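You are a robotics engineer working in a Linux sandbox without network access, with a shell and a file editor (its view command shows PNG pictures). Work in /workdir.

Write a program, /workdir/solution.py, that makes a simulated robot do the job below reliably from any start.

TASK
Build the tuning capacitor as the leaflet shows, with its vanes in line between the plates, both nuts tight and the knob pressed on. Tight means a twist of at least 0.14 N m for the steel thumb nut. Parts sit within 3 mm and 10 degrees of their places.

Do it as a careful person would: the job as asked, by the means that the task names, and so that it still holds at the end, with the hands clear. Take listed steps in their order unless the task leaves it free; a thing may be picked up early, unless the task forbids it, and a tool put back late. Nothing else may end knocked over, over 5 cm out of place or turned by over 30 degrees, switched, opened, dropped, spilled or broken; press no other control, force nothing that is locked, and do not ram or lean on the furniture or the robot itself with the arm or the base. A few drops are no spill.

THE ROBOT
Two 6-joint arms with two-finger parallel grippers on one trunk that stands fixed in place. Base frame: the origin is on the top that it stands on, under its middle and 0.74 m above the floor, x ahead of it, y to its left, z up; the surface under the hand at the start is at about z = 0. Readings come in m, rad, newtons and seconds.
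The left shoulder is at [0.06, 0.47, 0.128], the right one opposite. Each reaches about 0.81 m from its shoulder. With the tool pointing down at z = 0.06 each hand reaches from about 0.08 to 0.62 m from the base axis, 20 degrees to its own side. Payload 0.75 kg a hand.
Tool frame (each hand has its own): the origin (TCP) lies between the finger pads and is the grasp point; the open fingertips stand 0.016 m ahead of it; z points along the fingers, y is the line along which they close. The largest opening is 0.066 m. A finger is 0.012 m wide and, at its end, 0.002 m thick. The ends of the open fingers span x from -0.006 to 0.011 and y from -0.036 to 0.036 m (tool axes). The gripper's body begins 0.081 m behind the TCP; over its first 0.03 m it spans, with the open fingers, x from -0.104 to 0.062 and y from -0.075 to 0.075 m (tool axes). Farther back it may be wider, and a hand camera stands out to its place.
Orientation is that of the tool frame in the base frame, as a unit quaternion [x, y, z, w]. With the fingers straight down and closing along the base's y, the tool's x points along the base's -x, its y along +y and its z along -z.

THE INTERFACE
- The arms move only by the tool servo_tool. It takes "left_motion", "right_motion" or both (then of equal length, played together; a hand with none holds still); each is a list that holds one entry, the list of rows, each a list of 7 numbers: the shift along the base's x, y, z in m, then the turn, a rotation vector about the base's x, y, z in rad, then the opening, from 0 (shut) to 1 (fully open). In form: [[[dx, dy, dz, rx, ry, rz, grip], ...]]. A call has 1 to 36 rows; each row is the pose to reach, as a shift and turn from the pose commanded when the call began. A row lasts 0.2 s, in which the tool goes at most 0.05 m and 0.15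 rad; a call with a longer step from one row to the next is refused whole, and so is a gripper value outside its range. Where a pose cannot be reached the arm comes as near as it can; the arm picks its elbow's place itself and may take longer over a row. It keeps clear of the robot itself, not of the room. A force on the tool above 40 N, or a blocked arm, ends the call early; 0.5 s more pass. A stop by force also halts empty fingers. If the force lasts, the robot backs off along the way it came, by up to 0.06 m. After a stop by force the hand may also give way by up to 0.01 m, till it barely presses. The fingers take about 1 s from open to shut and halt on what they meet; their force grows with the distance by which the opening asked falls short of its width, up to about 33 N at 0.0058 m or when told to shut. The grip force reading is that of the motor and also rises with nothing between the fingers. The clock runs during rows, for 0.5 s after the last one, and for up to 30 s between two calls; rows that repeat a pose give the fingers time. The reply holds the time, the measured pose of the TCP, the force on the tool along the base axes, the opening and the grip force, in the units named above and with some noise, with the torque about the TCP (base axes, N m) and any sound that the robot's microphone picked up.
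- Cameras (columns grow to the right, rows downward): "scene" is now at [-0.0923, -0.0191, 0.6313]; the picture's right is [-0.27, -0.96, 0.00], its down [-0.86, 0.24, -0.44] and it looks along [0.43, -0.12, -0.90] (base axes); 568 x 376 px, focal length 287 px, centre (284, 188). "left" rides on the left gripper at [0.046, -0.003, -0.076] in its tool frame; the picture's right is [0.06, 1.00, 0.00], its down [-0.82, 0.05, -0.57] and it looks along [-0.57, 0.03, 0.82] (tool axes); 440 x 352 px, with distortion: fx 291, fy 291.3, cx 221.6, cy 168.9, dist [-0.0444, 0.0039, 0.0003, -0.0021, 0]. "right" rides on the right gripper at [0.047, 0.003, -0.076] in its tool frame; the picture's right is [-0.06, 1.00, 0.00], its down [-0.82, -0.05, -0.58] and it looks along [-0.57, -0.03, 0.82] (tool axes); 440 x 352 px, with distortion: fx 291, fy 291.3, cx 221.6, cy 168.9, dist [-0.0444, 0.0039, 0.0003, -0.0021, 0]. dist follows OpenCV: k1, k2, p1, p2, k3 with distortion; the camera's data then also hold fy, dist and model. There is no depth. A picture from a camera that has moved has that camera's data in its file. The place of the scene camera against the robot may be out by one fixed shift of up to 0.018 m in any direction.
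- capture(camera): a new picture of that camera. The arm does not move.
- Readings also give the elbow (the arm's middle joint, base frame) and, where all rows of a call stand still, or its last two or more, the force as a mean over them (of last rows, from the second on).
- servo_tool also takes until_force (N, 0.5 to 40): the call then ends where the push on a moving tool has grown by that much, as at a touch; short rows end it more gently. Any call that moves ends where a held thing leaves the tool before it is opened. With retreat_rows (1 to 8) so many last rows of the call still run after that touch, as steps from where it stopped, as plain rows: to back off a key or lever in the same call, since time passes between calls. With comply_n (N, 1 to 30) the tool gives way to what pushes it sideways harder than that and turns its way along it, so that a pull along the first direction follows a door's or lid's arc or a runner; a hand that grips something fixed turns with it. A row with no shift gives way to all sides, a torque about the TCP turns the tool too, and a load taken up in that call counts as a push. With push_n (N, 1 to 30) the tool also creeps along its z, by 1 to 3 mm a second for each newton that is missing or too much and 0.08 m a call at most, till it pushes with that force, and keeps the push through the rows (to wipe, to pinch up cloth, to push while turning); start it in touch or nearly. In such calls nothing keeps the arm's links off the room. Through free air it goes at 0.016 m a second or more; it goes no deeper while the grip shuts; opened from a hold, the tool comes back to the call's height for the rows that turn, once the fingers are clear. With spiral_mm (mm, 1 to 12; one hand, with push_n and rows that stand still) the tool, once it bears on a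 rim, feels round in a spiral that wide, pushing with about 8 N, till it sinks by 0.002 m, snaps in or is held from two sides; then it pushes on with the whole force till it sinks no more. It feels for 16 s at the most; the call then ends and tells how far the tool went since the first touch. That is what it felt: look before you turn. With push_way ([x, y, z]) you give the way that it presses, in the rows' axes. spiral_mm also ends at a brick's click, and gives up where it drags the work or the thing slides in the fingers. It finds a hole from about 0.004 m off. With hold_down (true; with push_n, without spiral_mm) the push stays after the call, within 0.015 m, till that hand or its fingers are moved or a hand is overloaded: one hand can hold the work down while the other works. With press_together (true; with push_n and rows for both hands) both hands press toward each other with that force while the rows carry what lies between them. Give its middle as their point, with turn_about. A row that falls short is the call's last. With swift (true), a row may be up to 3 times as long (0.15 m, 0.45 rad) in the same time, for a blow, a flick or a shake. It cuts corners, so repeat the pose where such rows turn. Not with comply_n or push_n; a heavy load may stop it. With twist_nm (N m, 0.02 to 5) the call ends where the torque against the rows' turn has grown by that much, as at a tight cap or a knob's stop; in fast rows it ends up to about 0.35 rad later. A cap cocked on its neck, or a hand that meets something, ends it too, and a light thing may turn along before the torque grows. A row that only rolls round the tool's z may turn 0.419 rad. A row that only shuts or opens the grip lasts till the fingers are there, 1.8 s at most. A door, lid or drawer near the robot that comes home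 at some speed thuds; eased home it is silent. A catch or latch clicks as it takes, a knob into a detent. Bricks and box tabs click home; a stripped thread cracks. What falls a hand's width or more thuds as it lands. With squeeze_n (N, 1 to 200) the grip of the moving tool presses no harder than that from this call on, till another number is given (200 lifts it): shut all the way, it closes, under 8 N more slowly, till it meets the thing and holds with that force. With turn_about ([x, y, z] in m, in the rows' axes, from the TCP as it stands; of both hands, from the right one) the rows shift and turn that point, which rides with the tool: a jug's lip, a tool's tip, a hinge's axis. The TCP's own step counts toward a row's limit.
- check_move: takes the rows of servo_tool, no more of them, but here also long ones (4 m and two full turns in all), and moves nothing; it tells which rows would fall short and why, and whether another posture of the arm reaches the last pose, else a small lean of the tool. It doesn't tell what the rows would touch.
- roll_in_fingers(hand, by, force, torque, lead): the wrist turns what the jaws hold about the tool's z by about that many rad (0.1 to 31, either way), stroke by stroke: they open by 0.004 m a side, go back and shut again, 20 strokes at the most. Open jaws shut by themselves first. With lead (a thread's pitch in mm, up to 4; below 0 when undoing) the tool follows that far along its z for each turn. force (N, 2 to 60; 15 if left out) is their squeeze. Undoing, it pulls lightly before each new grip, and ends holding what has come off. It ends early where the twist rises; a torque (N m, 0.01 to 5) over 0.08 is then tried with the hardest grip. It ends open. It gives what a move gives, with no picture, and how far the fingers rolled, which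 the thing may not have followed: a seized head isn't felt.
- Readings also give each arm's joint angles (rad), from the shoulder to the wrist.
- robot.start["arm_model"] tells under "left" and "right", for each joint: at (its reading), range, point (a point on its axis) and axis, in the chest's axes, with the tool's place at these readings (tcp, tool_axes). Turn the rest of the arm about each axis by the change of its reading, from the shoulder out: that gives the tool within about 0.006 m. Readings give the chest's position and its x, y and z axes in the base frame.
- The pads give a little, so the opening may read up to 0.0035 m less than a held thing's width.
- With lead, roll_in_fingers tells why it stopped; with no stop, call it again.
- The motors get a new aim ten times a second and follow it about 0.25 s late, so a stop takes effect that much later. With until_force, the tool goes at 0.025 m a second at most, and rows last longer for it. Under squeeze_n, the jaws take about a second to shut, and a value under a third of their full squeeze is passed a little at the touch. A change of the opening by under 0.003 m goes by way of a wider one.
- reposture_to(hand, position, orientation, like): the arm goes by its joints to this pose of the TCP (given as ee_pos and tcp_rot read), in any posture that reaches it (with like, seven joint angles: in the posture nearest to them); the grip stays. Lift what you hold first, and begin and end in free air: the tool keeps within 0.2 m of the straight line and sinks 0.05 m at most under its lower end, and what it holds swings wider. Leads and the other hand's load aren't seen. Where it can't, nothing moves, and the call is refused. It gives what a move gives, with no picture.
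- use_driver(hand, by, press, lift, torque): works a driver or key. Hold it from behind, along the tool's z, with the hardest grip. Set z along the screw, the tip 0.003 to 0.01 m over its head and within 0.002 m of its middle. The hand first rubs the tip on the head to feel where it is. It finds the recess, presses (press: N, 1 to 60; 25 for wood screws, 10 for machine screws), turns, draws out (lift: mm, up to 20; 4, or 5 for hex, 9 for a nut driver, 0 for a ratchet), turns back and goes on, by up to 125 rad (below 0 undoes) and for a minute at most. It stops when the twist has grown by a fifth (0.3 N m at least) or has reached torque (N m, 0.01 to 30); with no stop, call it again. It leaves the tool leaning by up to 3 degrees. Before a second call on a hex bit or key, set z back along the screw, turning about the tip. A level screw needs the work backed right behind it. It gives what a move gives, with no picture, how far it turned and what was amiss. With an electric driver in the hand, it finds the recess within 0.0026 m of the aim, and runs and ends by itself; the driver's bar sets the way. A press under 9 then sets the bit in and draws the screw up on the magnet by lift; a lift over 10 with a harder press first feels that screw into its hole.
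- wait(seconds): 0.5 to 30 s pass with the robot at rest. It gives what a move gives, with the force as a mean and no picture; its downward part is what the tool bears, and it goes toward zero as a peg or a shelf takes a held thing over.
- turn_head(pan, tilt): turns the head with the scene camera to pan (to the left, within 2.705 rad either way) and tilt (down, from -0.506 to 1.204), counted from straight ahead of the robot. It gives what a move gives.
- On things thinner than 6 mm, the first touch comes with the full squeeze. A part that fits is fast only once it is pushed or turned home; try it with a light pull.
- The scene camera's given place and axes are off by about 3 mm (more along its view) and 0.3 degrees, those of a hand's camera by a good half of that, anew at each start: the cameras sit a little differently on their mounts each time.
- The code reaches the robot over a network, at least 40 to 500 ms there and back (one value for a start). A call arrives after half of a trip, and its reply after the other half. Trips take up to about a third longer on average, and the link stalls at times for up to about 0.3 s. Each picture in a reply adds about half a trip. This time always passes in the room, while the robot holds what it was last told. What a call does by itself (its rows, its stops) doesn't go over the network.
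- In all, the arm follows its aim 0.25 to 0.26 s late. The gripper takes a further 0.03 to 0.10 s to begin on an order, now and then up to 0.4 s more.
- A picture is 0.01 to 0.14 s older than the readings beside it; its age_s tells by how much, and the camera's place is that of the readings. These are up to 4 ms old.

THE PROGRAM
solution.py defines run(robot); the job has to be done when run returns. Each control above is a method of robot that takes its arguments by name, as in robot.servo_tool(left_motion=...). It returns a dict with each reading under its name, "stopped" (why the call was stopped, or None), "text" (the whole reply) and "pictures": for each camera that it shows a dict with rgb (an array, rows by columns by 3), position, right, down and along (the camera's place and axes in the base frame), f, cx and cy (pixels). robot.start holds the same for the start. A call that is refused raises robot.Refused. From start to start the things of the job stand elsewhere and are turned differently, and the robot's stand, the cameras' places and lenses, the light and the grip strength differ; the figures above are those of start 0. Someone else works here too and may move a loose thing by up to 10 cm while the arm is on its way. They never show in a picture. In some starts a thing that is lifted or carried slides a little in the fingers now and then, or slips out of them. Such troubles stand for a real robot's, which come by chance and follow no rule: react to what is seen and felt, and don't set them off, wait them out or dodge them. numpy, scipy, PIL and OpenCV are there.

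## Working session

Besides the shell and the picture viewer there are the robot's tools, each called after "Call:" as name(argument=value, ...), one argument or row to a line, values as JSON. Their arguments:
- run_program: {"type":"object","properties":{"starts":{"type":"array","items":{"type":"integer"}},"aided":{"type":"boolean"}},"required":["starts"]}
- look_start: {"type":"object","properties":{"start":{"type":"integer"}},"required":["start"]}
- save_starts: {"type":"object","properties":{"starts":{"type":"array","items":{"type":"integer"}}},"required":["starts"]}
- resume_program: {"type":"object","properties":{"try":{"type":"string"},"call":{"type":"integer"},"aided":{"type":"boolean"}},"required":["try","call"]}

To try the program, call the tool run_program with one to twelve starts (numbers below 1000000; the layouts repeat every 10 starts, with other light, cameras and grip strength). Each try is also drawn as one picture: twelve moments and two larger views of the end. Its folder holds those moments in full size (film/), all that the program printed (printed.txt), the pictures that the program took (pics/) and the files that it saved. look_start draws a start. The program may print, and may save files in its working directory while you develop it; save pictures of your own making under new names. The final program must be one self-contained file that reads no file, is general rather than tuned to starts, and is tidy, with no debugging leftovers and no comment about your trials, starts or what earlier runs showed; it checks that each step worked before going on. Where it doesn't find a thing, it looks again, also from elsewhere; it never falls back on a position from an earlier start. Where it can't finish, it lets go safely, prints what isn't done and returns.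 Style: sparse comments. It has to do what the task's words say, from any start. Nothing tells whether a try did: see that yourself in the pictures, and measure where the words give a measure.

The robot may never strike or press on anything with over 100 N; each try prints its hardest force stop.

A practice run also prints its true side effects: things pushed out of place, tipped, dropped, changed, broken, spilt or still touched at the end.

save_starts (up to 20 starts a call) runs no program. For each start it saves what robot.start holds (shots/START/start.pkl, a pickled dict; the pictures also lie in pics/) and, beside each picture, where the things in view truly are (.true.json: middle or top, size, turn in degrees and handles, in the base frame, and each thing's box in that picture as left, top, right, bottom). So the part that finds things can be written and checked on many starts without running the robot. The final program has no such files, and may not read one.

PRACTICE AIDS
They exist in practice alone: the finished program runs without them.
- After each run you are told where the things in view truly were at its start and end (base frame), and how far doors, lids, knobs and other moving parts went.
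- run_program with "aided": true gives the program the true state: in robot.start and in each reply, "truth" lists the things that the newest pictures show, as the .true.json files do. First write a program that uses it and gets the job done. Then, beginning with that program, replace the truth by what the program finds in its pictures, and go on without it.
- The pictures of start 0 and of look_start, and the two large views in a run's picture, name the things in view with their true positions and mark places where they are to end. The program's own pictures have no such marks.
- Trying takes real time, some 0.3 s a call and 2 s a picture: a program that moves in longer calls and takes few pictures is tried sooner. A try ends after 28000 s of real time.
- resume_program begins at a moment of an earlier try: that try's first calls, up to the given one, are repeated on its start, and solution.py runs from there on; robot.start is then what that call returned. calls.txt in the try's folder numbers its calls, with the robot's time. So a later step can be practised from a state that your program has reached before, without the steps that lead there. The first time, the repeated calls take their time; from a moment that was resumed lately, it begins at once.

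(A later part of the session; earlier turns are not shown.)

```bash
cd /workdir; cat src/10_math.py src/20_vision.py
```

```text
"""Builds the tuning capacitor: shaft, plates, vanes, sleeves, end plate, nuts and knob."""
from functools import lru_cache
from itertools import islice

import cv2
import numpy as np
from scipy.spatial import ConvexHull
from scipy.spatial.transform import Rotation

MM = 1e-3
DEG = np.pi / 180


class Trouble(Exception):
    """A step went wrong and may be tried again."""


class Stuck(Exception):
    """The job cannot go on."""


def unit(v):
    return v / np.maximum(np.linalg.norm(v, axis=-1, keepdims=True), 1e-12)


def wrap(angle, period=2 * np.pi):
    return (angle + period / 2) % period - period / 2


def turn(vector):
    return cv2.Rodrigues(np.array(vector, float))[0]


def pose(R=np.eye(3), t=(0, 0, 0)):
    T = np.eye(4)
    T[:3, :3], T[:3, 3] = R, t
    return T


def shift(x=0.0, y=0.0, z=0.0):
    return pose(t=(x, y, z))


def spin(yaw):
    return pose(turn([0, 0, yaw]))


def pitch(angle):
    return pose(turn([0, angle, 0]))


def inv(T):
    return pose(T[:3, :3].T, -T[:3, :3].T @ T[:3, 3])


def act(T, points):
    return np.asarray(points) @ T[:3, :3].T + T[:3, 3]


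def exp6(x):
    return pose(turn(x[3:]), x[:3])


def log6(T):
    return np.r_[T[:3, 3], Rotation.from_matrix(T[:3, :3]).as_rotvec()]


def gap(A, B):
    """Shift and turn, in the base's axes, that lead from pose A to pose B."""
    return np.r_[B[:3, 3] - A[:3, 3], Rotation.from_matrix(B[:3, :3] @ A[:3, :3].T).as_rotvec()]


def yaw_of(T):
    return np.arctan2(T[1, 0], T[0, 0])


def tilt_of(T):
    return np.arccos(np.clip(T[2, 2], -1, 1))


def spread(xy, z, tilt, yaw):
    """Covariance of a pose in its own axes, from deviations in mm and degrees."""
    xy, tilt = np.broadcast_to(xy, 2), np.broadcast_to(tilt, 2)
    return np.diag(np.r_[xy * MM, z * MM, tilt * DEG, yaw * DEG] ** 2)


def adjoint(T):
    """Takes a small motion from a frame's own axes into those in which the frame has this pose."""
    R = T[:3, :3]
    return np.block([[R, np.cross(T[:3, 3], R.T).T], [np.zeros((3, 3)), R]])


def apart(A, B):
    return np.linalg.norm(A[:2, 3] - B[:2, 3])


DOWN = pitch(np.pi)


def pointing_down(x, y, z, yaw=0.0, lean=0.0):
    """A tool pose whose camera looks along the yaw."""
    return shift(x, y, z) @ spin(yaw) @ pitch(-lean) @ DOWN


# ---------------------------------------------------------------- pictures and edge models

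GREY = np.float32([0.33, 0.34, 0.33])


def contrast(D):
    grey = D @ GREY
    return np.sqrt(grey ** 2 + 3 * ((D - grey[..., None]) ** 2).sum(-1))


class View:
    """A picture with its lens, its camera's pose and a mask of what the robot does not hide."""

    def __init__(self, picture):
        self.rgb = np.ascontiguousarray(picture['rgb'])
        self.img = cv2.GaussianBlur(self.rgb.astype(np.float32), (0, 0), 0.6)
        self.h, self.w = self.rgb.shape[:2]
        self.f = np.array([picture['f'], picture.get('fy', picture['f'])])
        self.c = np.array([picture['cx'], picture['cy']]) - 0.5
        self.dist = np.array(picture.get('dist', np.zeros(5)), float)
        axes = np.c_[picture['right'], picture['down'], picture['along']]
        self.T = pose(Rotation.from_matrix(axes).as_matrix(), picture['position'])
        self.free = np.ones((self.h, self.w), np.uint8)
        self.balance = np.ones(3, np.float32)
        self.maps = None

    def px(self, P):
        z = np.maximum(P[..., 2], 1e-3)
        x, y = np.clip(P[..., 0] / z, -2, 2), np.clip(P[..., 1] / z, -2, 2)
        k1, k2, p1, p2, k3 = self.dist
        r = x * x + y * y
        bent = [x * k + 2 * p1 * x * y + p2 * (r + 2 * x * x), y * k + p1 * (r + 2 * y * y) + 2 * p2 * x * y]
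        return np.stack(bent, -1) * self.f + self.c

    def rays(self, uv):
        K = np.array([[self.f[0], 0, self.c[0]], [0, self.f[1], self.c[1]], [0, 0, 1]])
        n = cv2.undistortPoints(np.array(uv, float).reshape(-1, 1, 2), K, self.dist)[:, 0]
        return np.c_[n, np.ones(len(n))]

    def project(self, points):
        return self.px(act(inv(self.T), points))

    def on_level(self, uv, z):
        d = self.rays(uv) @ self.T[:3, :3].T
        return self.T[:3, 3] + d * ((z - self.T[2, 3]) / np.minimum(d[:, 2:], -1e-3))

    def sample(self, uv):
        uv = uv.astype(np.float32)
        return cv2.remap(self.img, uv[..., 0], uv[..., 1], cv2.INTER_CUBIC, borderMode=cv2.BORDER_REPLICATE)

    def sees(self, uv):
        u, v = np.rint(uv[..., 0]).astype(int), np.rint(uv[..., 1]).astype(int)
        inside = (u > 1) & (u < self.w - 2) & (v > 1) & (v < self.h - 2)
        return inside & (self.free[v.clip(0, self.h - 1), u.clip(0, self.w - 1)] > 0)

    def hide(self, points, margin):
        """Masks the hull of these points (camera axes)."""
        hull = cv2.convexHull(np.rint(self.px(points)).astype(np.int32))
        cv2.fillConvexPoly(self.free, hull, 0)
        cv2.polylines(self.free, [hull], True, 0, 2 * margin + 1)
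        self.maps = None

    def hide_solids(self, solids, margin):
        for solid, T in solids:
            corners = act(inv(self.T) @ T, solid.corners())
            if corners[:, 2].min() > 0.01:
                self.hide(corners, margin)

    def edge_maps(self):
        if self.maps is None:
            gx, gy = (cv2.Sobel(self.img, cv2.CV_32F, *k, scale=0.125) for k in ((1, 0), (0, 1)))
            slope = [contrast(gx * np.float32(np.cos(a)) + gy * np.float32(np.sin(a)))
                     for a in np.arange(8) * np.pi / 8]
            self.maps = []
            for k in range(8):
                m = (slope[k] - slope[k - 4]).clip(0)
                m = np.where(self.free > 0, m / (m + 5), 0.2).astype(np.float32)
                self.maps.append(np.pad(cv2.GaussianBlur(m, (0, 0), 1.0), 80, constant_values=0.2))
        return self.maps


def ring(x, y, r, n):
    a = (np.arange(n) + 0.5) * 2 * np.pi / n
    return np.c_[x + r * np.cos(a), y + r * np.sin(a)]


def box(a, b, x=0.0, y=0.0):
    return [(x - a, y - b), (x + a, y - b), (x + a, y + b), (x - a, y + b)]


class Solid:
    """An upright convex prism (outline, anticlockwise) or cylinder (x, y, r), sizes in mm.

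    use names the edges to look for: far top rim, crease of the top, base, sides, holes.
    """

    def __init__(self, shape, z0, z1, holes=(), use='tcbsh', step=2.5):
        self.shape = np.array(shape, float) * MM
        self.z0, self.z1, self.use, self.step = z0 * MM, z1 * MM, use, step * MM
        self.round = self.shape.ndim == 1
        self.poly = ring(*self.shape, 16) if self.round else self.shape
        self.out = unit((np.roll(self.poly, -1, 0) - self.poly)[:, ::-1] * [1, -1])
        self.rim = self.trace(self.shape)
        self.holes = [self.trace(np.array(h, float) * MM) for h in holes]
        self.normals = np.vstack([np.c_[self.out, np.zeros(len(self.out))], [0, 0, 1], [0, 0, -1]])
        self.offsets = np.r_[(self.out * self.poly).sum(1), self.z1, -self.z0]
        rim = self.rim[0][::2] if self.round else np.vstack([self.rim[0], self.poly])
        levels = np.linspace(self.z1, self.z0, int((self.z1 - self.z0) / 0.008) + 1)
        self.cloud = np.vstack([np.c_[rim, np.full(len(rim), z)] for z in levels])

    def trace(self, shape):
        if shape.ndim == 1:
            p = ring(*shape, int(max(16, 2 * np.pi * shape[2] / self.step)))
            return p, unit(p - shape[:2])
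        points, normals = [], []
        for a, b in zip(shape, np.roll(shape, -1, 0)):
            n = int(max(1, np.linalg.norm(b - a) / self.step + 0.37))
            points.append(a + (b - a) * ((np.arange(n) + 0.5) / n)[:, None])
            normals.append(np.tile(unit((b - a)[::-1] * [1, -1]), (n, 1)))
        return np.vstack(points), np.vstack(normals)

    def edges(self, eye):
        """Rows of point, tangent and whether that edge shows from the eye."""
        def level(p, n, z, on):
            return np.c_[p, np.full(len(p), z), -n[:, 1], n[:, 0], np.zeros(len(p)), on & np.ones(len(p), bool)]
        p, n = self.rim
        near = ((eye[:2] - p) * n).sum(1) > 0
        top, base = eye[2] > self.z1, eye[2] < self.z0
        rows = [level(p, n, self.z1, np.where(near, ('c' if top else 't') in self.use, top and 't' in self.use)),
                level(p, n, self.z0, (near | base) & ('b' in self.use))]
        rows += [level(p, n, self.z1, top and 'h' in self.use) for p, n in self.holes]
        if self.round:
            d = eye[:2] - self.shape[:2]
            a = np.arctan2(d[1], d[0]) + np.array([-1, 1]) * np.arccos(min(1, self.shape[2] / np.linalg.norm(d)))
            sides, on = self.shape[:2] + self.shape[2] * np.c_[np.cos(a), np.sin(a)], np.ones(2, bool)
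        else:
            facing = ((eye[:2] - self.poly) * self.out).sum(1) > 0
            sides, on = self.poly, facing != np.roll(facing, 1)
        k = int((self.z1 - self.z0) / self.step + 0.37)
        for z in self.z0 + (self.z1 - self.z0) * (np.arange(k) + 0.5) / max(k, 1):
            rows.append(np.c_[sides, np.tile([z, 0, 0, 1], (len(sides), 1)), on & ('s' in self.use)])
        return np.vstack(rows)

    def hides(self, P, eye, grow):
        a, b = P @ self.normals.T - self.offsets - grow, (eye - P) @ self.normals.T
        t = -a / np.where(np.abs(b) < 1e-12, 1e-12, b)
        return np.where(b < 0, t, 0).max(1).clip(0.005) < np.where(b >= 0, t, 1).min(1)

    def corners(self):
        return np.vstack([np.c_[self.poly, np.full(len(self.poly), z)] for z in (self.z0, self.z1)])


class Model:
    """Solids, each with its pose in the model's frame; blockers only hide edges."""

    def __init__(self, solids, blockers=()):
        self.solids = [s if isinstance(s, tuple) else (s, np.eye(4)) for s in solids]
        self.blockers = list(blockers)

    def at(self, T):
        return [(s, T @ own) for s, own in self.solids]

    def behind(self, blockers, T=np.eye(4)):
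        """The model with further blockers, given in a frame in which it has this pose."""
        return Model(self.solids, self.blockers + [(s, inv(T) @ own) for s, own in blockers])

    def edges(self, eye):
        rows, owner = [], []
        for i, (s, T) in enumerate(self.solids):
            e = s.edges(act(inv(T), eye))
            rows.append(np.c_[act(T, e[:, :3]), e[:, 3:6] @ T[:3, :3].T, e[:, 6]])
            owner += [i] * len(e)
        E, owner = np.vstack(rows), np.array(owner)
        for i, (s, T) in enumerate(self.solids + self.blockers):
            test = np.flatnonzero((E[:, 6] > 0) & (owner != i))
            back = inv(T)
            grow = 0.25 * MM if i < len(self.solids) else 1.2 * MM
            E[test[s.hides(act(back, E[test, :3]), act(back, eye), grow)], 6] = 0
        return E

    def corners(self):
        return np.vstack([act(T, s.corners()) for s, T in self.solids])


def shown_edges(model, T):
    E = model.edges(inv(T)[:3, 3])
    return E[E[:, 6] > 0]


def across(view, T, E):
    """Pixels of edge points and the unit normals there; T takes the model into the camera's axes."""
    P = act(T, E[:, :3])
    uv = view.px(P)
    along = unit(view.px(P + 1e-4 * E[:, 3:6] @ T[:3, :3].T) - uv)
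    return uv, along[:, ::-1] * [1, -1], view.sees(uv) & (P[:, 2] > 0.02)


def find_edges(view, uv, normal, reach):
    steps = np.arange(-reach - 1.5, reach + 1.51, 0.5)
    line = uv[:, None] + steps[None, :, None] * normal[:, None]
    colours = sum(view.sample(line + k * normal[:, None, ::-1] * [1, -1]) for k in (-1, 0, 1)) / 3
    M, steps = contrast(colours[:, 2:] - colours[:, :-2]), steps[1:-1]
    peak = np.zeros_like(M, bool)
    peak[:, 1:-1] = (M[:, 1:-1] >= M[:, :-2]) & (M[:, 1:-1] > M[:, 2:])
    merit = np.where(peak, np.sqrt(M) * np.exp(-0.5 * (steps / reach) ** 2), 0)
    i, k = merit.argmax(1).clip(1, len(steps) - 2), np.arange(len(uv))
    a, b, c = M[k, i - 1], M[k, i], M[k, i + 1]
    found = uv + (steps[i] + (0.25 * (a - c) / np.minimum(a - 2 * b + c, -1e-6)).clip(-1, 1))[:, None] * normal
    return found, ((merit[k, i] > 0) & (b > 2.0) & view.sees(found)) * np.minimum(1, b / 8)


class Fit:
    """Pose of a model in the camera's axes, its covariance, and how well the edges agree."""

    def __init__(self, T, cov, score=0.0, count=0, cost=0.0):
        self.T, self.cov, self.score, self.count, self.cost = T, cov, score, count, cost
        self.merit = score * count / (count + 10) - 0.002 * cost


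def fit(view, model, prior, cov, start=None, reaches=(4, 3, 2, 1.5)):
    T = prior if start is None else start
    W = np.linalg.inv(cov)
    nudges = [exp6(d) for d in 1e-5 * np.eye(6)]
    for reach in reaches:
        E = shown_edges(model, T)
        uv, normal, seen = across(view, T, E)
        if seen.sum() < 6:
            return Fit(prior, cov)
        P, normal = E[seen, :3], normal[seen]
        found, weight = find_edges(view, uv[seen], normal, reach)
        J = np.stack([((view.px(act(T @ d, P)) - uv[seen]) * normal).sum(1) / 1e-5 for d in nudges], 1)
        for _ in range(3):
            miss = ((found - view.px(act(T, P))) * normal).sum(1)
            u = weight / (1 + (miss / max(0.35, reach / 4)) ** 2) / (0.3 + len(P) / 400)
            H = (J.T * u) @ J + W
            T = T @ exp6(np.linalg.solve(H, J.T @ (u * miss) - W @ log6(inv(prior) @ T)))
    moved = log6(inv(prior) @ T)
    return Fit(T, np.linalg.inv(H), (weight * (np.abs(miss) < 0.8)).mean(), len(P), moved @ W @ moved)


def slide(view, model, T, reach):
    """The shift in the picture, within reach, that suits the model's edges best, and its merit."""
    E = shown_edges(model, T)
    uv, normal, seen = across(view, T, E)
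    if seen.sum() < 6:
        return uv[:1].reshape(-1, 2).sum(0), np.zeros(2), 0.0
    bins = np.rint(np.arctan2(normal[:, 1], normal[:, 0]) * 8 / np.pi).astype(int) % 8
    maps, total = view.edge_maps(), np.zeros((2 * reach + 1,) * 2, np.float32)
    for (x, y), k in zip(np.rint(uv[seen]).astype(int) + 80, bins[seen]):
        total += maps[k][y - reach:y + reach + 1, x - reach:x + reach + 1]
    y, x = np.unravel_index(total.argmax(), total.shape)
    return np.median(uv[seen], 0), np.array([x - reach, y - reach]), total.max() / (seen.sum() + 5)


def search(view, model, prior, cov, reach, trials=(np.eye(4),), keep=2):
    """Fits a model that may lie some pixels off the prior, or turned as in one of the trials."""
    starts = []
    for trial in trials:
        T = prior @ trial
        middle, step, merit = slide(view, model, T, reach)
        if merit > 0:
            P = act(T, shown_edges(model, T)[:, :3])
            anchor = act(inv(T), P[np.argmin(np.linalg.norm(view.px(P) - middle, axis=1))])
            here = view.px(act(T, anchor))
            J = np.stack([(view.px(act(T @ exp6(d), anchor)) - here) / 1e-5 for d in 1e-5 * np.eye(6)], 1)
            starts.append((merit, T @ exp6(cov @ J.T @ np.linalg.solve(J @ cov @ J.T + 0.1 * np.eye(2), step))))
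    starts = [T for _, T in sorted(starts, key=lambda s: -s[0])[:keep]]
    fits = [fit(view, model, prior, cov, T, (5, 3, 2, 1.5, 1.5)) for T in starts + [prior]]
    return max(fits, key=lambda found: found.merit)


def scan(view, model, yaws, z, centre, size, step):
    """The best places for a model that rests at this height in a square: rows of merit, x, y and yaw."""
    half, rim = int(size / 2 / step) + 1, int(np.linalg.norm(model.corners()[:, :2], axis=1).max() / step) + 2
    axis = np.arange(-half - rim, half + rim + 1) * step
    grid = np.stack(np.meshgrid(axis + centre[0], axis + centre[1], [0.0], indexing='ij'), -1)[:, :, 0]
    maps, pixels, warped = view.edge_maps(), {}, {}
    best, best_yaw = np.zeros((2, 2 * half + 1, 2 * half + 1), np.float32)
    for yaw in yaws:
        T = inv(view.T) @ shift(*centre, z) @ spin(yaw)
        E = shown_edges(model, T)
        E = E[::len(E) // 70 + 1]
        normal = across(view, T, E)[1]
        bins = np.rint(np.arctan2(normal[:, 1], normal[:, 0]) * 8 / np.pi).astype(int) % 8
        total = np.zeros_like(best)
        for (i, j, level), k in zip(np.rint(act(spin(yaw), E[:, :3]) / step).astype(int).tolist(), bins):
            if level not in pixels:
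                pixels[level] = (view.project(grid + [0, 0, z + level * step]) + 80).astype(np.float32)
            if (level, k) not in warped:
                warped[level, k] = cv2.remap(maps[k], pixels[level], None, cv2.INTER_LINEAR, borderValue=0.2)
            total += warped[level, k][rim + i:rim + i + 2 * half + 1, rim + j:rim + j + 2 * half + 1]
        total /= len(E)
        best_yaw[total > best] = yaw
        best = np.maximum(best, total)
    i, j = np.nonzero(best >= cv2.dilate(best, np.ones((9, 9), np.uint8)))
    rows = np.c_[best[i, j], grid[i + rim, j + rim, :2], best_yaw[i, j]]
    return rows[np.argsort(-rows[:, 0])[:3]]


def has_tint(view, colours, tint):
    """Which of a picture's colours have a hue and a saturation within these bounds."""
    hue, saturation, value = cv2.split(cv2.cvtColor(colours * view.balance / 255, cv2.COLOR_RGB2HSV))
    return (hue > tint[0]) & (hue < tint[1]) & (saturation > tint[2]) & (saturation < tint[3]) & (value > 0.08)


def blobs(view, tint, z, least, most):
    """Where patches of this tint lie, if they are at height z and their area in square mm suits."""
    mask = cv2.morphologyEx(view.free * has_tint(view, view.img, tint), cv2.MORPH_CLOSE, np.ones((3, 3), np.uint8))
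    if least > 100:
        mask = cv2.morphologyEx(mask, cv2.MORPH_OPEN, np.ones((2, 2), np.uint8))
    count, _, stats, middles = cv2.connectedComponentsWithStats(mask)
    if count < 2:
        return np.zeros((0, 3))
    places = view.on_level(middles[1:], z)
    area = stats[1:, 4] * (act(inv(view.T), places)[:, 2] / view.f[0] / MM) ** 2
    return places[(area > least) & (area < most)]


class Fingers:
    """Three edges of each finger, in the tool's axes."""
    LINES = [((8.2, 1.96, 16), (18.92, 25.29, -37.48), 25, 0.08, 0.9),
             ((4.97, -0.35, 16), (-4.99, 0.17, 16), 8, 0.2, 0.85),
             ((-1.6, -0.16, 16), (-23.8, 6.07, -45), 30, 0.05, 0.9)]
    HULLS = [[(7.6, 0, 16.5), (8.2, 2, 16.2), (-3, 0, 16.8), (19, 25.3, -37.5), (20, 5, -41), (-26, 6.7, -51),
              (-26, 60, -51), (10, 60, -45)],
             [(22, 6, -43), (22, 60, -43), (0, 7, -66), (0, 60, -66)]]

    def __init__(self, width):
        self.half = np.array([0, width / 2, 0])

    def edges(self, eye):
        rows = []
        for side in ([1, 1, 1], [1, -1, 1]):
            for a, b, n, t0, t1 in self.LINES:
                a, b = np.array(a) * MM, np.array(b) * MM
                P = (a + (b - a) * np.linspace(t0, t1, n)[:, None] + self.half) * side
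                rows.append(np.c_[P, np.tile(unit((b - a) * side), (n, 1)), np.ones(n)])
        return np.vstack(rows)

    def hulls(self):
        return [(np.array(h) * MM + self.half) * side for side in ([1, 1, 1], [1, -1, 1]) for h in self.HULLS]
```

```bash
cd /workdir; cat src/30_arm.py src/40_parts.py
```

```text
# ---------------------------------------------------------------- arms

JOINTS = [0, 1, 3, 4, 5, 6]
FRICTION = np.array([2.2, 16.0, 6.3, 2.5, 3.6, 2.0]) * 1e-3
GIVE = np.array([0.0, 7.1, 3.1, 0.0, 10.0, 0.0]) * 1e-3
SCATTER = np.array([1.0, 2.0, 3.0, 1.5, 2.5, 1.5]) * 1e-3
FULL_OPEN = 0.066
ELBOW_ROOM = 0.112
TIPS = shift(2 * MM, 0, 16.5 * MM)


class Chain:
    """Kinematics of one arm as its motors read it."""

    def __init__(self, model, chest):
        self.q0 = np.array(model['at'])[JOINTS]
        self.limits = np.array(model['range'])[JOINTS]
        self.points = act(chest, np.array(model['point'])[JOINTS])
        self.axes = unit(np.array(model['axis'])[JOINTS]) @ chest[:3, :3].T
        self.tip = chest @ pose(Rotation.from_matrix(np.array(model['tool_axes']).T).as_matrix(), model['tcp'])
        self.handed = np.sign(self.axes[5] @ self.tip[:3, 2])

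    def links(self, q):
        R, t, axes, points = np.eye(3), np.zeros(3), [], []
        for axis, point, angle in zip(self.axes, self.points, q - self.q0):
            axes.append(R @ axis)
            points.append(R @ point + t)
            E = turn(axis * angle)
            R, t = R @ E, t + R @ (point - E @ point)
        return pose(R, t) @ self.tip, np.array(axes), np.array(points)

    def forward(self, q):
        return self.links(q)[0]

    def command(self, q):
        """The pose to ask for so that the joints sag to these readings."""
        _, axes, points = self.links(q)
        upper, whole, fore = (np.cross(points[k] - points[j], axes[j])[2] for j, k in ((1, 2), (1, 4), (2, 4)))
        return self.forward(q - [0, 0.027 * whole + 0.028 * upper, 0.02 * fore, 0, 0, 0])

    def strain(self, q, force, torque):
        """How far the motors' aims lead their joints, for those joints whose torque tells it."""
        _, axes, points = self.links(q)
        return -GIVE * np.r_[np.cross(axes[:3], points[4] - points[:3]) @ np.add(force, [0, 0, 1.4]), axes[3:] @ torque]

    def jacobian(self, q):
        T, axes, points = self.links(q)
        return T, np.vstack([np.cross(axes, T[:3, 3] - points).T, axes.T])

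    def inverse(self, goal, q):
        q = np.array(q, float)
        for _ in range(30):
            T, J = self.jacobian(q)
            miss = gap(T, goal)
            if np.abs(miss).max() < 1e-5:
                return q
            step = np.linalg.solve(J.T @ J + 1e-6 * np.eye(6), J.T @ miss)
            q += step * min(1, 0.5 / np.abs(step).max())
        return None


class Arm:
    """One arm: its calibration, its camera, and moves that make up for the joints' friction."""

    def __init__(self, robot, side):
        self.robot, self.side = robot, side
        start = robot.start
        self.chain = Chain(start['arm_model'][side], pose(np.array(start['chest axes']).T, start['chest position']))
        self.shoulder = self.chain.points[1]
        self.take_over(start)
        self.grip = 1.0
        self.held = None
        self.balance = np.ones(3, np.float32)
        self.nominal = inv(self.chain.tip) @ View(start['pictures'][side]).T
        self.mount, self.looks = self.nominal, 0
        self.hand = inv(self.nominal)
        self.errors = np.zeros(15)

    def read(self, reply):
        q = np.array(reply[self.side + '_joint angles'])[JOINTS]
        T, J = self.chain.jacobian(q)
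        miss = np.array(reply[self.side + '_ee_pos']) - T[:3, 3]
        self.q = q + np.linalg.solve(9 * J[:3].T @ J[:3] + np.eye(6), 9 * J[:3].T @ miss)
        self.strain = self.chain.strain(self.q, reply[self.side + '_wrist_force'], reply[self.side + '_torque'])
        self.width, self.squeeze = reply[self.side + '_grip_width'], reply[self.side + '_gripper_force']
        self.push, self.twist = reply[self.side + '_wrist_force'][2], reply[self.side + '_torque'][2]
        self.reply = reply

    def take_over(self, reply):
        """Goes on from wherever a call of the robot's own has left the arm."""
        self.read(reply)
        self.aim = self.q + self.strain

    def bend(self, q, errors):
        """Joint offsets and sag under the arm's weight."""
        lever = self.chain.jacobian(q)[1][2]
        return errors[:6] + np.array([0, errors[6], errors[7], 0, errors[8], 0]) * lever

    def camera(self, q=None, errors=None):
        q, errors = self.q if q is None else q, self.errors if errors is None else errors
        return self.chain.forward(q + self.bend(q, errors)) @ exp6(errors[9:]) @ self.mount

    def tool(self, q=None):
        return self.camera(q) @ self.hand

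    def solve(self, tool, near=None):
        """Readings at which the tool truly has this pose, or None."""
        flange = tool @ inv(exp6(self.errors[9:]) @ self.mount @ self.hand)
        if near is None:
            away = tool[:3, 3] - self.shoulder
            heading = np.arctan2(away[1], away[0]) * np.sign(self.chain.axes[0, 2])
            roll = (np.arctan2(away[1], away[0]) - yaw_of(tool @ DOWN)) * np.sign(self.chain.axes[0, 2])
            seed = [heading, 0.3, 1.6, 0, 1.3, wrap(roll)]
        q = self.chain.inverse(flange, seed if near is None else near)
        if q is None:
            return None
        q = q - self.bend(q - self.errors[:6], self.errors)
        if near is None:
            q[5] = wrap(q[5])
        low, high = self.chain.limits.T
        return q if np.all((q > low + 0.05) & (q < high - 0.05)) and q[2] > 0.35 and q[4] > 0.45 else None

    def swing(self, q):
        """How far the elbow stands out sideways beyond the room that the robot is sure to have."""
        return abs(self.chain.links(q)[2][2, 1]) - abs(self.shoulder[1]) - ELBOW_ROOM

    def joints(self, tool):
        q = self.solve(tool)
        return None if q is None or self.swing(q) > 0 else q

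    def passing(self, tool, near=None):
        """Readings for this pose, or for one farther from the shoulder where the elbow would swing out."""
        q, outward = self.solve(tool, near), unit((tool[:3, 3] - self.shoulder) * [1, 1, 0])
        for _ in range(8):
            if q is None or self.swing(q) < 0.5 * MM:
                break
            tool = shift(*outward * self.swing(q)) @ tool
            q = self.solve(tool, q)
        return q

    def rows(self, aims):
        origin, rows, last = self.chain.command(self.aim), [], np.zeros(3)
        for aim in aims:
            way = gap(origin, self.chain.command(aim))
            last = min(way[3:], way[3:] - 2 * np.pi * unit(way[3:]), key=lambda r: np.linalg.norm(r - last))
            rows.append([*way[:3].tolist(), *last.tolist(), float(self.grip)])
        return rows

    def spaced(self, aims):
        """The aims, with more between them where a step is too long for one row."""
        poses, spaced = [self.chain.command(aim) for aim in [self.aim] + aims], []
        for last, aim, way in zip([self.aim] + aims, aims, map(gap, poses, poses[1:])):
            count = int(max(np.linalg.norm(way[:3]) / 0.046, np.linalg.norm(way[3:]) / 0.142)) + 1
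            spaced += list(np.linspace(last, aim, count + 1)[1:])
        return spaced

    def play(self, rows, aim, **options):
        self.read(self.robot.servo_tool(**{self.side + '_motion': [rows]}, **options))
        self.aim = aim
        if self.reply['stopped']:
            self.take_over(self.reply)
        return not self.reply['stopped']

    @property
    def wrist(self):
        return self.q[5] * self.chain.handed

    def roll(self, angle, step=0.4, **options):
        """Turns the tool about its z with the last joint alone."""
        axis = self.chain.command(self.aim)[:3, 2]
        angles = np.linspace(0, angle, int(abs(angle) / step) + 2)[1:]
        rows = [[0.0, 0.0, 0.0, *(axis * a).tolist(), float(self.grip)] for a in [*angles, angle, angle]]
        return self.play(rows, self.aim + [0, 0, 0, 0, 0, angle * self.chain.handed], **options)

    def bear(self, force):
        """Presses down with about this force, and with none sideways."""
        aim = self.q - GIVE * force * self.chain.jacobian(self.q)[1][2]
        return self.play(self.rows([self.aim + t * (aim - self.aim) for t in (0.33, 0.67, 1, 1, 1)]), aim)

    def follow(self, path, grip=None, rest=0, contact=False, **options):
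        """Plays a path of joint readings, each aim set beyond its joint's friction."""
        self.grip = self.grip if grip is None else float(np.clip(grip / FULL_OPEN, 0, 1))
        before, last, lead, aims = self.q, self.q, np.zeros(6), []
        for q in path:
            moving = np.abs(q - last) > np.where(lead == 0, 0.5 * SCATTER, np.where((q - last) * lead > 0, 0, SCATTER))
            lead = np.where(moving, np.sign(q - last) * FRICTION, lead)
            aims = aims or [before + lead]
            last = np.where(moving, q, last)
            aims.append(last + lead)
        aims = aims or [self.aim if contact else before]
        aims = self.spaced(aims) + aims[-1:] * rest
        for first in range(0, len(aims), 36):
            chunk = aims[first:first + 36]
            if not self.play(self.rows(chunk), chunk[-1], **options):
                return False
        if not contact and np.abs(self.q - last).max() > 0.08:
            self.take_over(self.reply)
            return False
        if contact and path and self.push < 9:
            self.aim = self.aim + 0.35 * (GIVE > 0) * (self.q + self.strain - self.aim).clip(-0.01, 0.01)
        if not contact:
            sliding = (lead != 0) & ((GIVE == 0) | (self.strain * lead > 0.6 * lead ** 2))
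            late = np.where(sliding, self.q - last, (GIVE > 0) * (self.q + self.strain - self.aim))
            usual = late.clip(-3 * SCATTER, 3 * SCATTER)
            trust = min(0.9, 0.3 + np.linalg.norm((last - before)[:5]))
            self.aim = self.aim + trust * usual + 0.8 * (late - usual)
        return True

    def can(self, path):
        """Whether the robot would follow this path without falling short."""
        picks = np.linspace(0, len(path) - 1, min(len(path), 30)).round().astype(int)
        rows = self.rows([path[i] for i in picks])
        return 'short' not in self.robot.check_move(**{self.side + '_motion': [rows]})['text']

    def line(self, goal, speed=0.2, start=None):
        """Joint path along which the tool goes straight to the goal and eases in."""
        start = self.q if start is None else start
        here = self.tool(start)
        way = gap(here, goal)
        end = self.passing(goal, start if np.linalg.norm(way[3:]) < 0.5 and np.linalg.norm(way[:3]) < 0.1 else None)
        if end is None:
            raise Trouble(f'the {self.side} arm cannot reach {goal[:3, 3].round(3)}')
        rows = max(np.linalg.norm(way[:3]) / min(0.032, 0.2 * speed), np.linalg.norm(way[3:]) / 0.11,
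                   np.abs(end - start).max() / 0.11)
        steps = np.r_[0.5, np.ones(int(rows)), 0.5, 0.25] if rows > 0.6 else np.array([0.7, 0.3])
        path = []
        for t in np.cumsum(steps) / steps.sum():
            guess = start + t * (end - start)
            q = self.passing(pose(self.tool(guess)[:3, :3], here[:3, 3] + t * way[:3]), guess)
            path.append(guess if q is None else q)
        if np.abs(np.diff([start] + path, axis=0)).max() > 0.4:
            raise Trouble(f'the {self.side} arm has no smooth way to {goal[:3, 3].round(3)}')
        return path

    def route(self, goals, speed=0.2):
        path = []
        for goal in goals:
            path += self.line(goal, speed, path[-1] if path else None)
        return path

    def move(self, *goals, speed=0.2, **options):
        return self.follow(self.route(goals, speed), **options)

    def miss(self, goal, points):
        """The largest sideways miss among these points of the tool."""
        return np.linalg.norm((act(self.tool(), points) - act(goal, points))[:, :2], axis=1).max()

    def settle(self, goal, points, within, tries=5):
        for _ in range(tries):
            if self.miss(goal, points) < within and abs(self.tool()[2, 3] - goal[2, 3]) < 1.5 * MM:
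                break
            self.move(goal, speed=0.06)

    def jaws(self, width, **options):
        self.follow([], grip=width, contact=True, **options)

    def look(self):
        view = View(self.robot.capture(camera=self.side)['pictures'][self.side])
        view.arm, view.width, view.balance = self, self.width, self.balance
        self.looks += 1
        change = log6(inv(self.nominal) @ inv(self.chain.forward(self.q)) @ view.T)
        if np.abs(change).max() < 4e-3:
            self.nominal = self.nominal @ exp6(change / self.looks)
        q = self.chain.inverse(view.T @ inv(self.nominal), self.q)
        view.q = self.q = self.q if q is None else q
        view.T = self.camera(view.q)
        for hull in Fingers(self.width).hulls():
            view.hide(act(self.hand, hull), 3)
        return view

    def find_fingers(self, view):
        view.free[:] = 1
        view.maps = None
        trials = [shift(x * MM, 0, z * MM) for x in range(-8, 9, 4) for z in range(-9, 10, 3)]
        found = search(view, Fingers(view.width), inv(self.nominal), spread(2.5, 3, 0.15, 0.15), 24, trials, 10)
        if found.score > 0.8:
            self.hand, self.mount = found.T, inv(found.T)
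        return found.score > 0.8


def hand_hulls(width):
    """Convex pieces of the hand, in the tool's axes."""
    def slab(x0, x1, y0, y1, z):
        return [(x, y, z) for x in (x0, x1) for y in (y0, y1)]
    h = width / 2 / MM
    finger = np.array(slab(-3.5, 8, h, h + 2.2, 16.5) + slab(-28, 24, h + 5, h + 27, -42)
                      + slab(-30, 28, h + 6, h + 29, -58) + slab(-23, 20, h + 6, h + 29, -80))
    boxes = [(-28, 24, 78, -77, -110), (20, 62, 9, -73, -96), (-40, 30, 36, -86, -200), (-116, -40, 33, -95, -150)]
    pieces = [finger, finger * [1, -1, 1]] + [slab(a, b, -y, y, z0) + slab(a, b, -y, y, z1) for a, b, y, z0, z1 in boxes]
    return [np.array(p) * MM for p in pieces]


@lru_cache(maxsize=None)
def hand_shape(millimetres):
    hulls = hand_hulls(millimetres * MM)
    return np.vstack(hulls), [np.unique(ConvexHull(h).equations.round(6), axis=0) for h in hulls]


class Room:
    """Known obstacles, as solids with their poses."""

    def __init__(self, solids):
        self.solids = [(s, inv(T)) for s, T in solids]
        self.cloud = np.vstack([act(T, s.cloud) for s, T in solids])
        self.known = {}

    def clearance(self, tool, width):
        corners, pieces = hand_shape(round(width / MM))
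        corners = act(tool, corners)
        least = min(0.03, corners[:, 2].min())
        for s, back in self.solids:
            least = min(least, (act(back, corners) @ s.normals.T - s.offsets).max(1).min())
        cloud = act(inv(tool), self.cloud[self.cloud[:, 2] > corners[:, 2].min() - 0.03])
        cloud = cloud[np.linalg.norm(cloud[:, :2], axis=1) < 0.2]
        for planes in pieces if len(cloud) else ():
            least = min(least, (cloud @ planes[:, :3].T + planes[:, 3]).max(1).min())
        return least


# ---------------------------------------------------------------- the parts (sizes in mm, z from the underside)

class Kind:
    """A sort of part: its shape, the turn after which it looks alike, and where the fingers take it."""

    def __init__(self, name, solids, period=0.0, width=0, tips=0, grips=None, raised=(0,), extra=(), tint=None):
        self.name, self.period, self.width, self.tint = name, period, width * MM, tint
        self.upright, self.rest = self, np.eye(4)
        self.model = Model(solids)
        self.standing = Model(list(solids) + list(extra))
        corners = self.standing.corners()
        self.radius, self.height = np.linalg.norm(corners[:, :2], axis=1).max(), corners[:, 2].max()
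        self.middle = self.model.corners().mean(0)
        self.flat = self.radius > 2 * self.height
        self.raised = [z * MM for z in raised]
        grips = grips or [(0, 0, yaw, lean) for lean in (0, 20, -20) for yaw in np.arange(24) * 15]
        self.grips = [pointing_down(x * MM, y * MM, tips * MM, yaw * DEG, lean * DEG) @ inv(TIPS)
                      for x, y, yaw, lean in grips]

    def yaws(self, step):
        count = int(self.period * self.radius / step) + 1
        return np.arange(count) * self.period / count


def mirrored(half):
    return [(x, -y) for x, y in half] + half[::-1]


BRASS, COPPER, WOOD = (33, 58, 0.47, 1.0), (12, 31, 0.4, 0.9), (26, 36, 0.3, 0.56)
POSTS = [(11, 56), (11, -56)]
BUSH = (-17, 0)
FOOT_BODY = [Solid(box(55, 85), 0, 14, use='tc', step=4), Solid((*BUSH, 11.8), 14, 27.8, [(*BUSH, 4.4)], step=2)]
FOOT_BODY += [Solid((*p, 8.4), 14, 27.9, step=2) for p in POSTS]
RODS = [Solid((*p, 2.85), 28, 113.6, use='s', step=3) for p in POSTS]
RODS += [Solid((*p, 2.0), 113.6, 114.6, use='t') for p in POSTS]
FOOT = Kind('foot', FOOT_BODY, 2 * np.pi, extra=RODS)
BOARD = Kind('board', [Solid(box(160, 290), 0, 9, use='tcb', step=12)], np.pi)
LEAFLET = Kind('leaflet', [(Solid(box(147, 210, 147), -12, 0, use='tc', step=10), shift(z=6 * MM) @ pitch(-60.2 * DEG))])
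MAST = Model([Solid((0, 0, 47), 0, 55, step=5), Solid((0, 0, 33), 55, 115, step=5),
              (Solid((0, 0, 21), 0, 280, step=5), shift(z=0.1) @ pitch(-18 * DEG))])

HOLDER = Solid((0, 0, 11.9), 0, 21.2, use='cs')
SHAFT = Kind('shaft', [Solid((0, 0, 8.9), 21.5, 30.5, use='tcs', step=2), Solid(box(3.95, 3.95), 30.5, 76, use='s'),
                       Solid((0, 0, 3.75), 76, 116.2, use='s'), Solid((0, 0, 2.7), 116.2, 118, use='t'),
                       Solid((0, 0, 3.8), 0, 21.5, use='s')],
             np.pi / 2, 8, 60, [(0, 0, yaw, 0) for yaw in (0, 90, 180, 270)],
             extra=[HOLDER], tint=WOOD)
PLATE = Kind('plate', [Solid(mirrored([(-15, 66), (10, 66), (28, 42)]), 0, 2, [(0, 56, 3.3), (0, -56, 3.3)], 'tch', 3)],
             2 * np.pi, 43, -3, [(6.5, 36, -90, 5), (6.5, -36, 90, 5), (6.5, 36, 90, 0), (6.5, -36, -90, 0)], (10, 0))
END_PLATE = Kind('end plate', [Solid(mirrored([(-39, 12), (-8, 68), (19, 68)]), 0, 6,
                                     [(0, 56, 4.1), (0, -56, 4.1), (-28, 0, 4.1)], 'tch', 3)],
                 2 * np.pi, 58, -2, [(-10, 0, 90, 0), (-10, 0, -90, 0)], (10, 0))
VANE = Kind('vane', [Solid([(45.8 * np.sin(a), -45.8 * np.cos(a)) for a in np.linspace(0, np.pi, 25)], 0, 2, (), 'tc', 4),
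                     Solid((0, 0, 9.8), 2, 16, [box(4.4, 4.4)], 'tcsh', 2)], 2 * np.pi, 20, 5)
SLEEVE_BODY = Solid((0, 0, 6.85), 0, 13.9, [(0, 0, 3.7)], step=1.6)
SLEEVE = Kind('sleeve', [SLEEVE_BODY], 0, 14, 4, tint=BRASS)
NUT_BODY = Solid((0, 0, 10.6), 0, 14, [(0, 0, 3.6)], 'tcsh', 2)
NUT = Kind('nut', [NUT_BODY], 0, 22, 4)
NUT.grips = [grip @ shift(TIPS[0, 3]) for grip in NUT.grips]
KNOB = Kind('knob', [Solid((0, 0, 17.7), 0, 19.8, use='tsb', step=3), Solid((0, 0, 9.9), 22.5, 22.6, use='tc', step=2)],
            0, 36, 5)


def on_its_side(kind, solids, along, height, droop=0.0, tint=None):
    """A round part that has fallen over; its axes begin under the place where the fingers take it."""
    rest = shift(z=height * MM) @ pitch((90 + droop) * DEG) @ shift(z=-along * MM)
    lying = Kind('lying ' + kind.name, [(solid, rest) for solid in solids], np.pi * (1 + (droop > 0)), kind.width / MM,
                 tint=tint)
    lying.grips = [pointing_down(0, 0, height * MM, yaw, lean * DEG) @ shift(z=2.5 * MM) @ inv(TIPS)
                   for lean in (0, 45, 32, -22, -35) for yaw in (0, np.pi)]
    lying.upright, lying.rest = kind, rest
    return lying


LYING = {SLEEVE: on_its_side(SLEEVE, [SLEEVE_BODY], 6.95, 6.85, tint=BRASS),
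         NUT: on_its_side(NUT, [NUT_BODY], 7, 10.6),
         SHAFT: on_its_side(SHAFT, [Solid((0, 0, 8.9), 21.5, 30.5, step=2), Solid((0, 0, 4.6), 30.5, 76, use='s'),
                                    Solid((0, 0, 3.75), 76, 117, use='ts'), Solid((0, 0, 3.8), 0, 21.5, use='bs')],
                            66, 6.8, 3.4)}


class Seat:
    """A part's place in the foot's axes.

    entries are the heights at which its holes meet a rod; below stop it goes only by being turned or pressed.
    """

    def __init__(self, kind, xy, z, entries, holes=((0, 0),), stop=0):
        self.kind, self.entries, self.stop = kind, [entry * MM for entry in entries], stop * MM
        self.T = shift(xy[0] * MM, xy[1] * MM, z * MM)
        self.holes = np.array([(x, y, 0) for x, y in holes]) * MM

    def turns(self):
        period = self.kind.period or 15 * DEG
        return [self.T @ spin(yaw) for yaw in np.arange(0, 2 * np.pi - 0.01, period)]


def seats():
    """The leaflet's steps in their order."""
    pair = [(0, 56), (0, -56)]
    steps = [Seat(SHAFT, BUSH, 6.5, [28])]
    for level in range(4):
        z = 29.2 + 16 * level
        steps.append(Seat(PLATE, (11, 0), z, [115], pair))
        if level < 3:
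            steps.append(Seat(VANE, BUSH, z + 8, [124.5, 82.5]))
        steps += [Seat(SLEEVE, post, z + 1.7, [115]) for post in POSTS]
    steps.append(Seat(END_PLATE, (11, 0), 93.2, [124.5, 115], pair + [(-28, 0)]))
    return steps + [Seat(NUT, post, 99.2, [115], stop=105) for post in POSTS] + [Seat(KNOB, BUSH, 107, [124.5], stop=109)]
```

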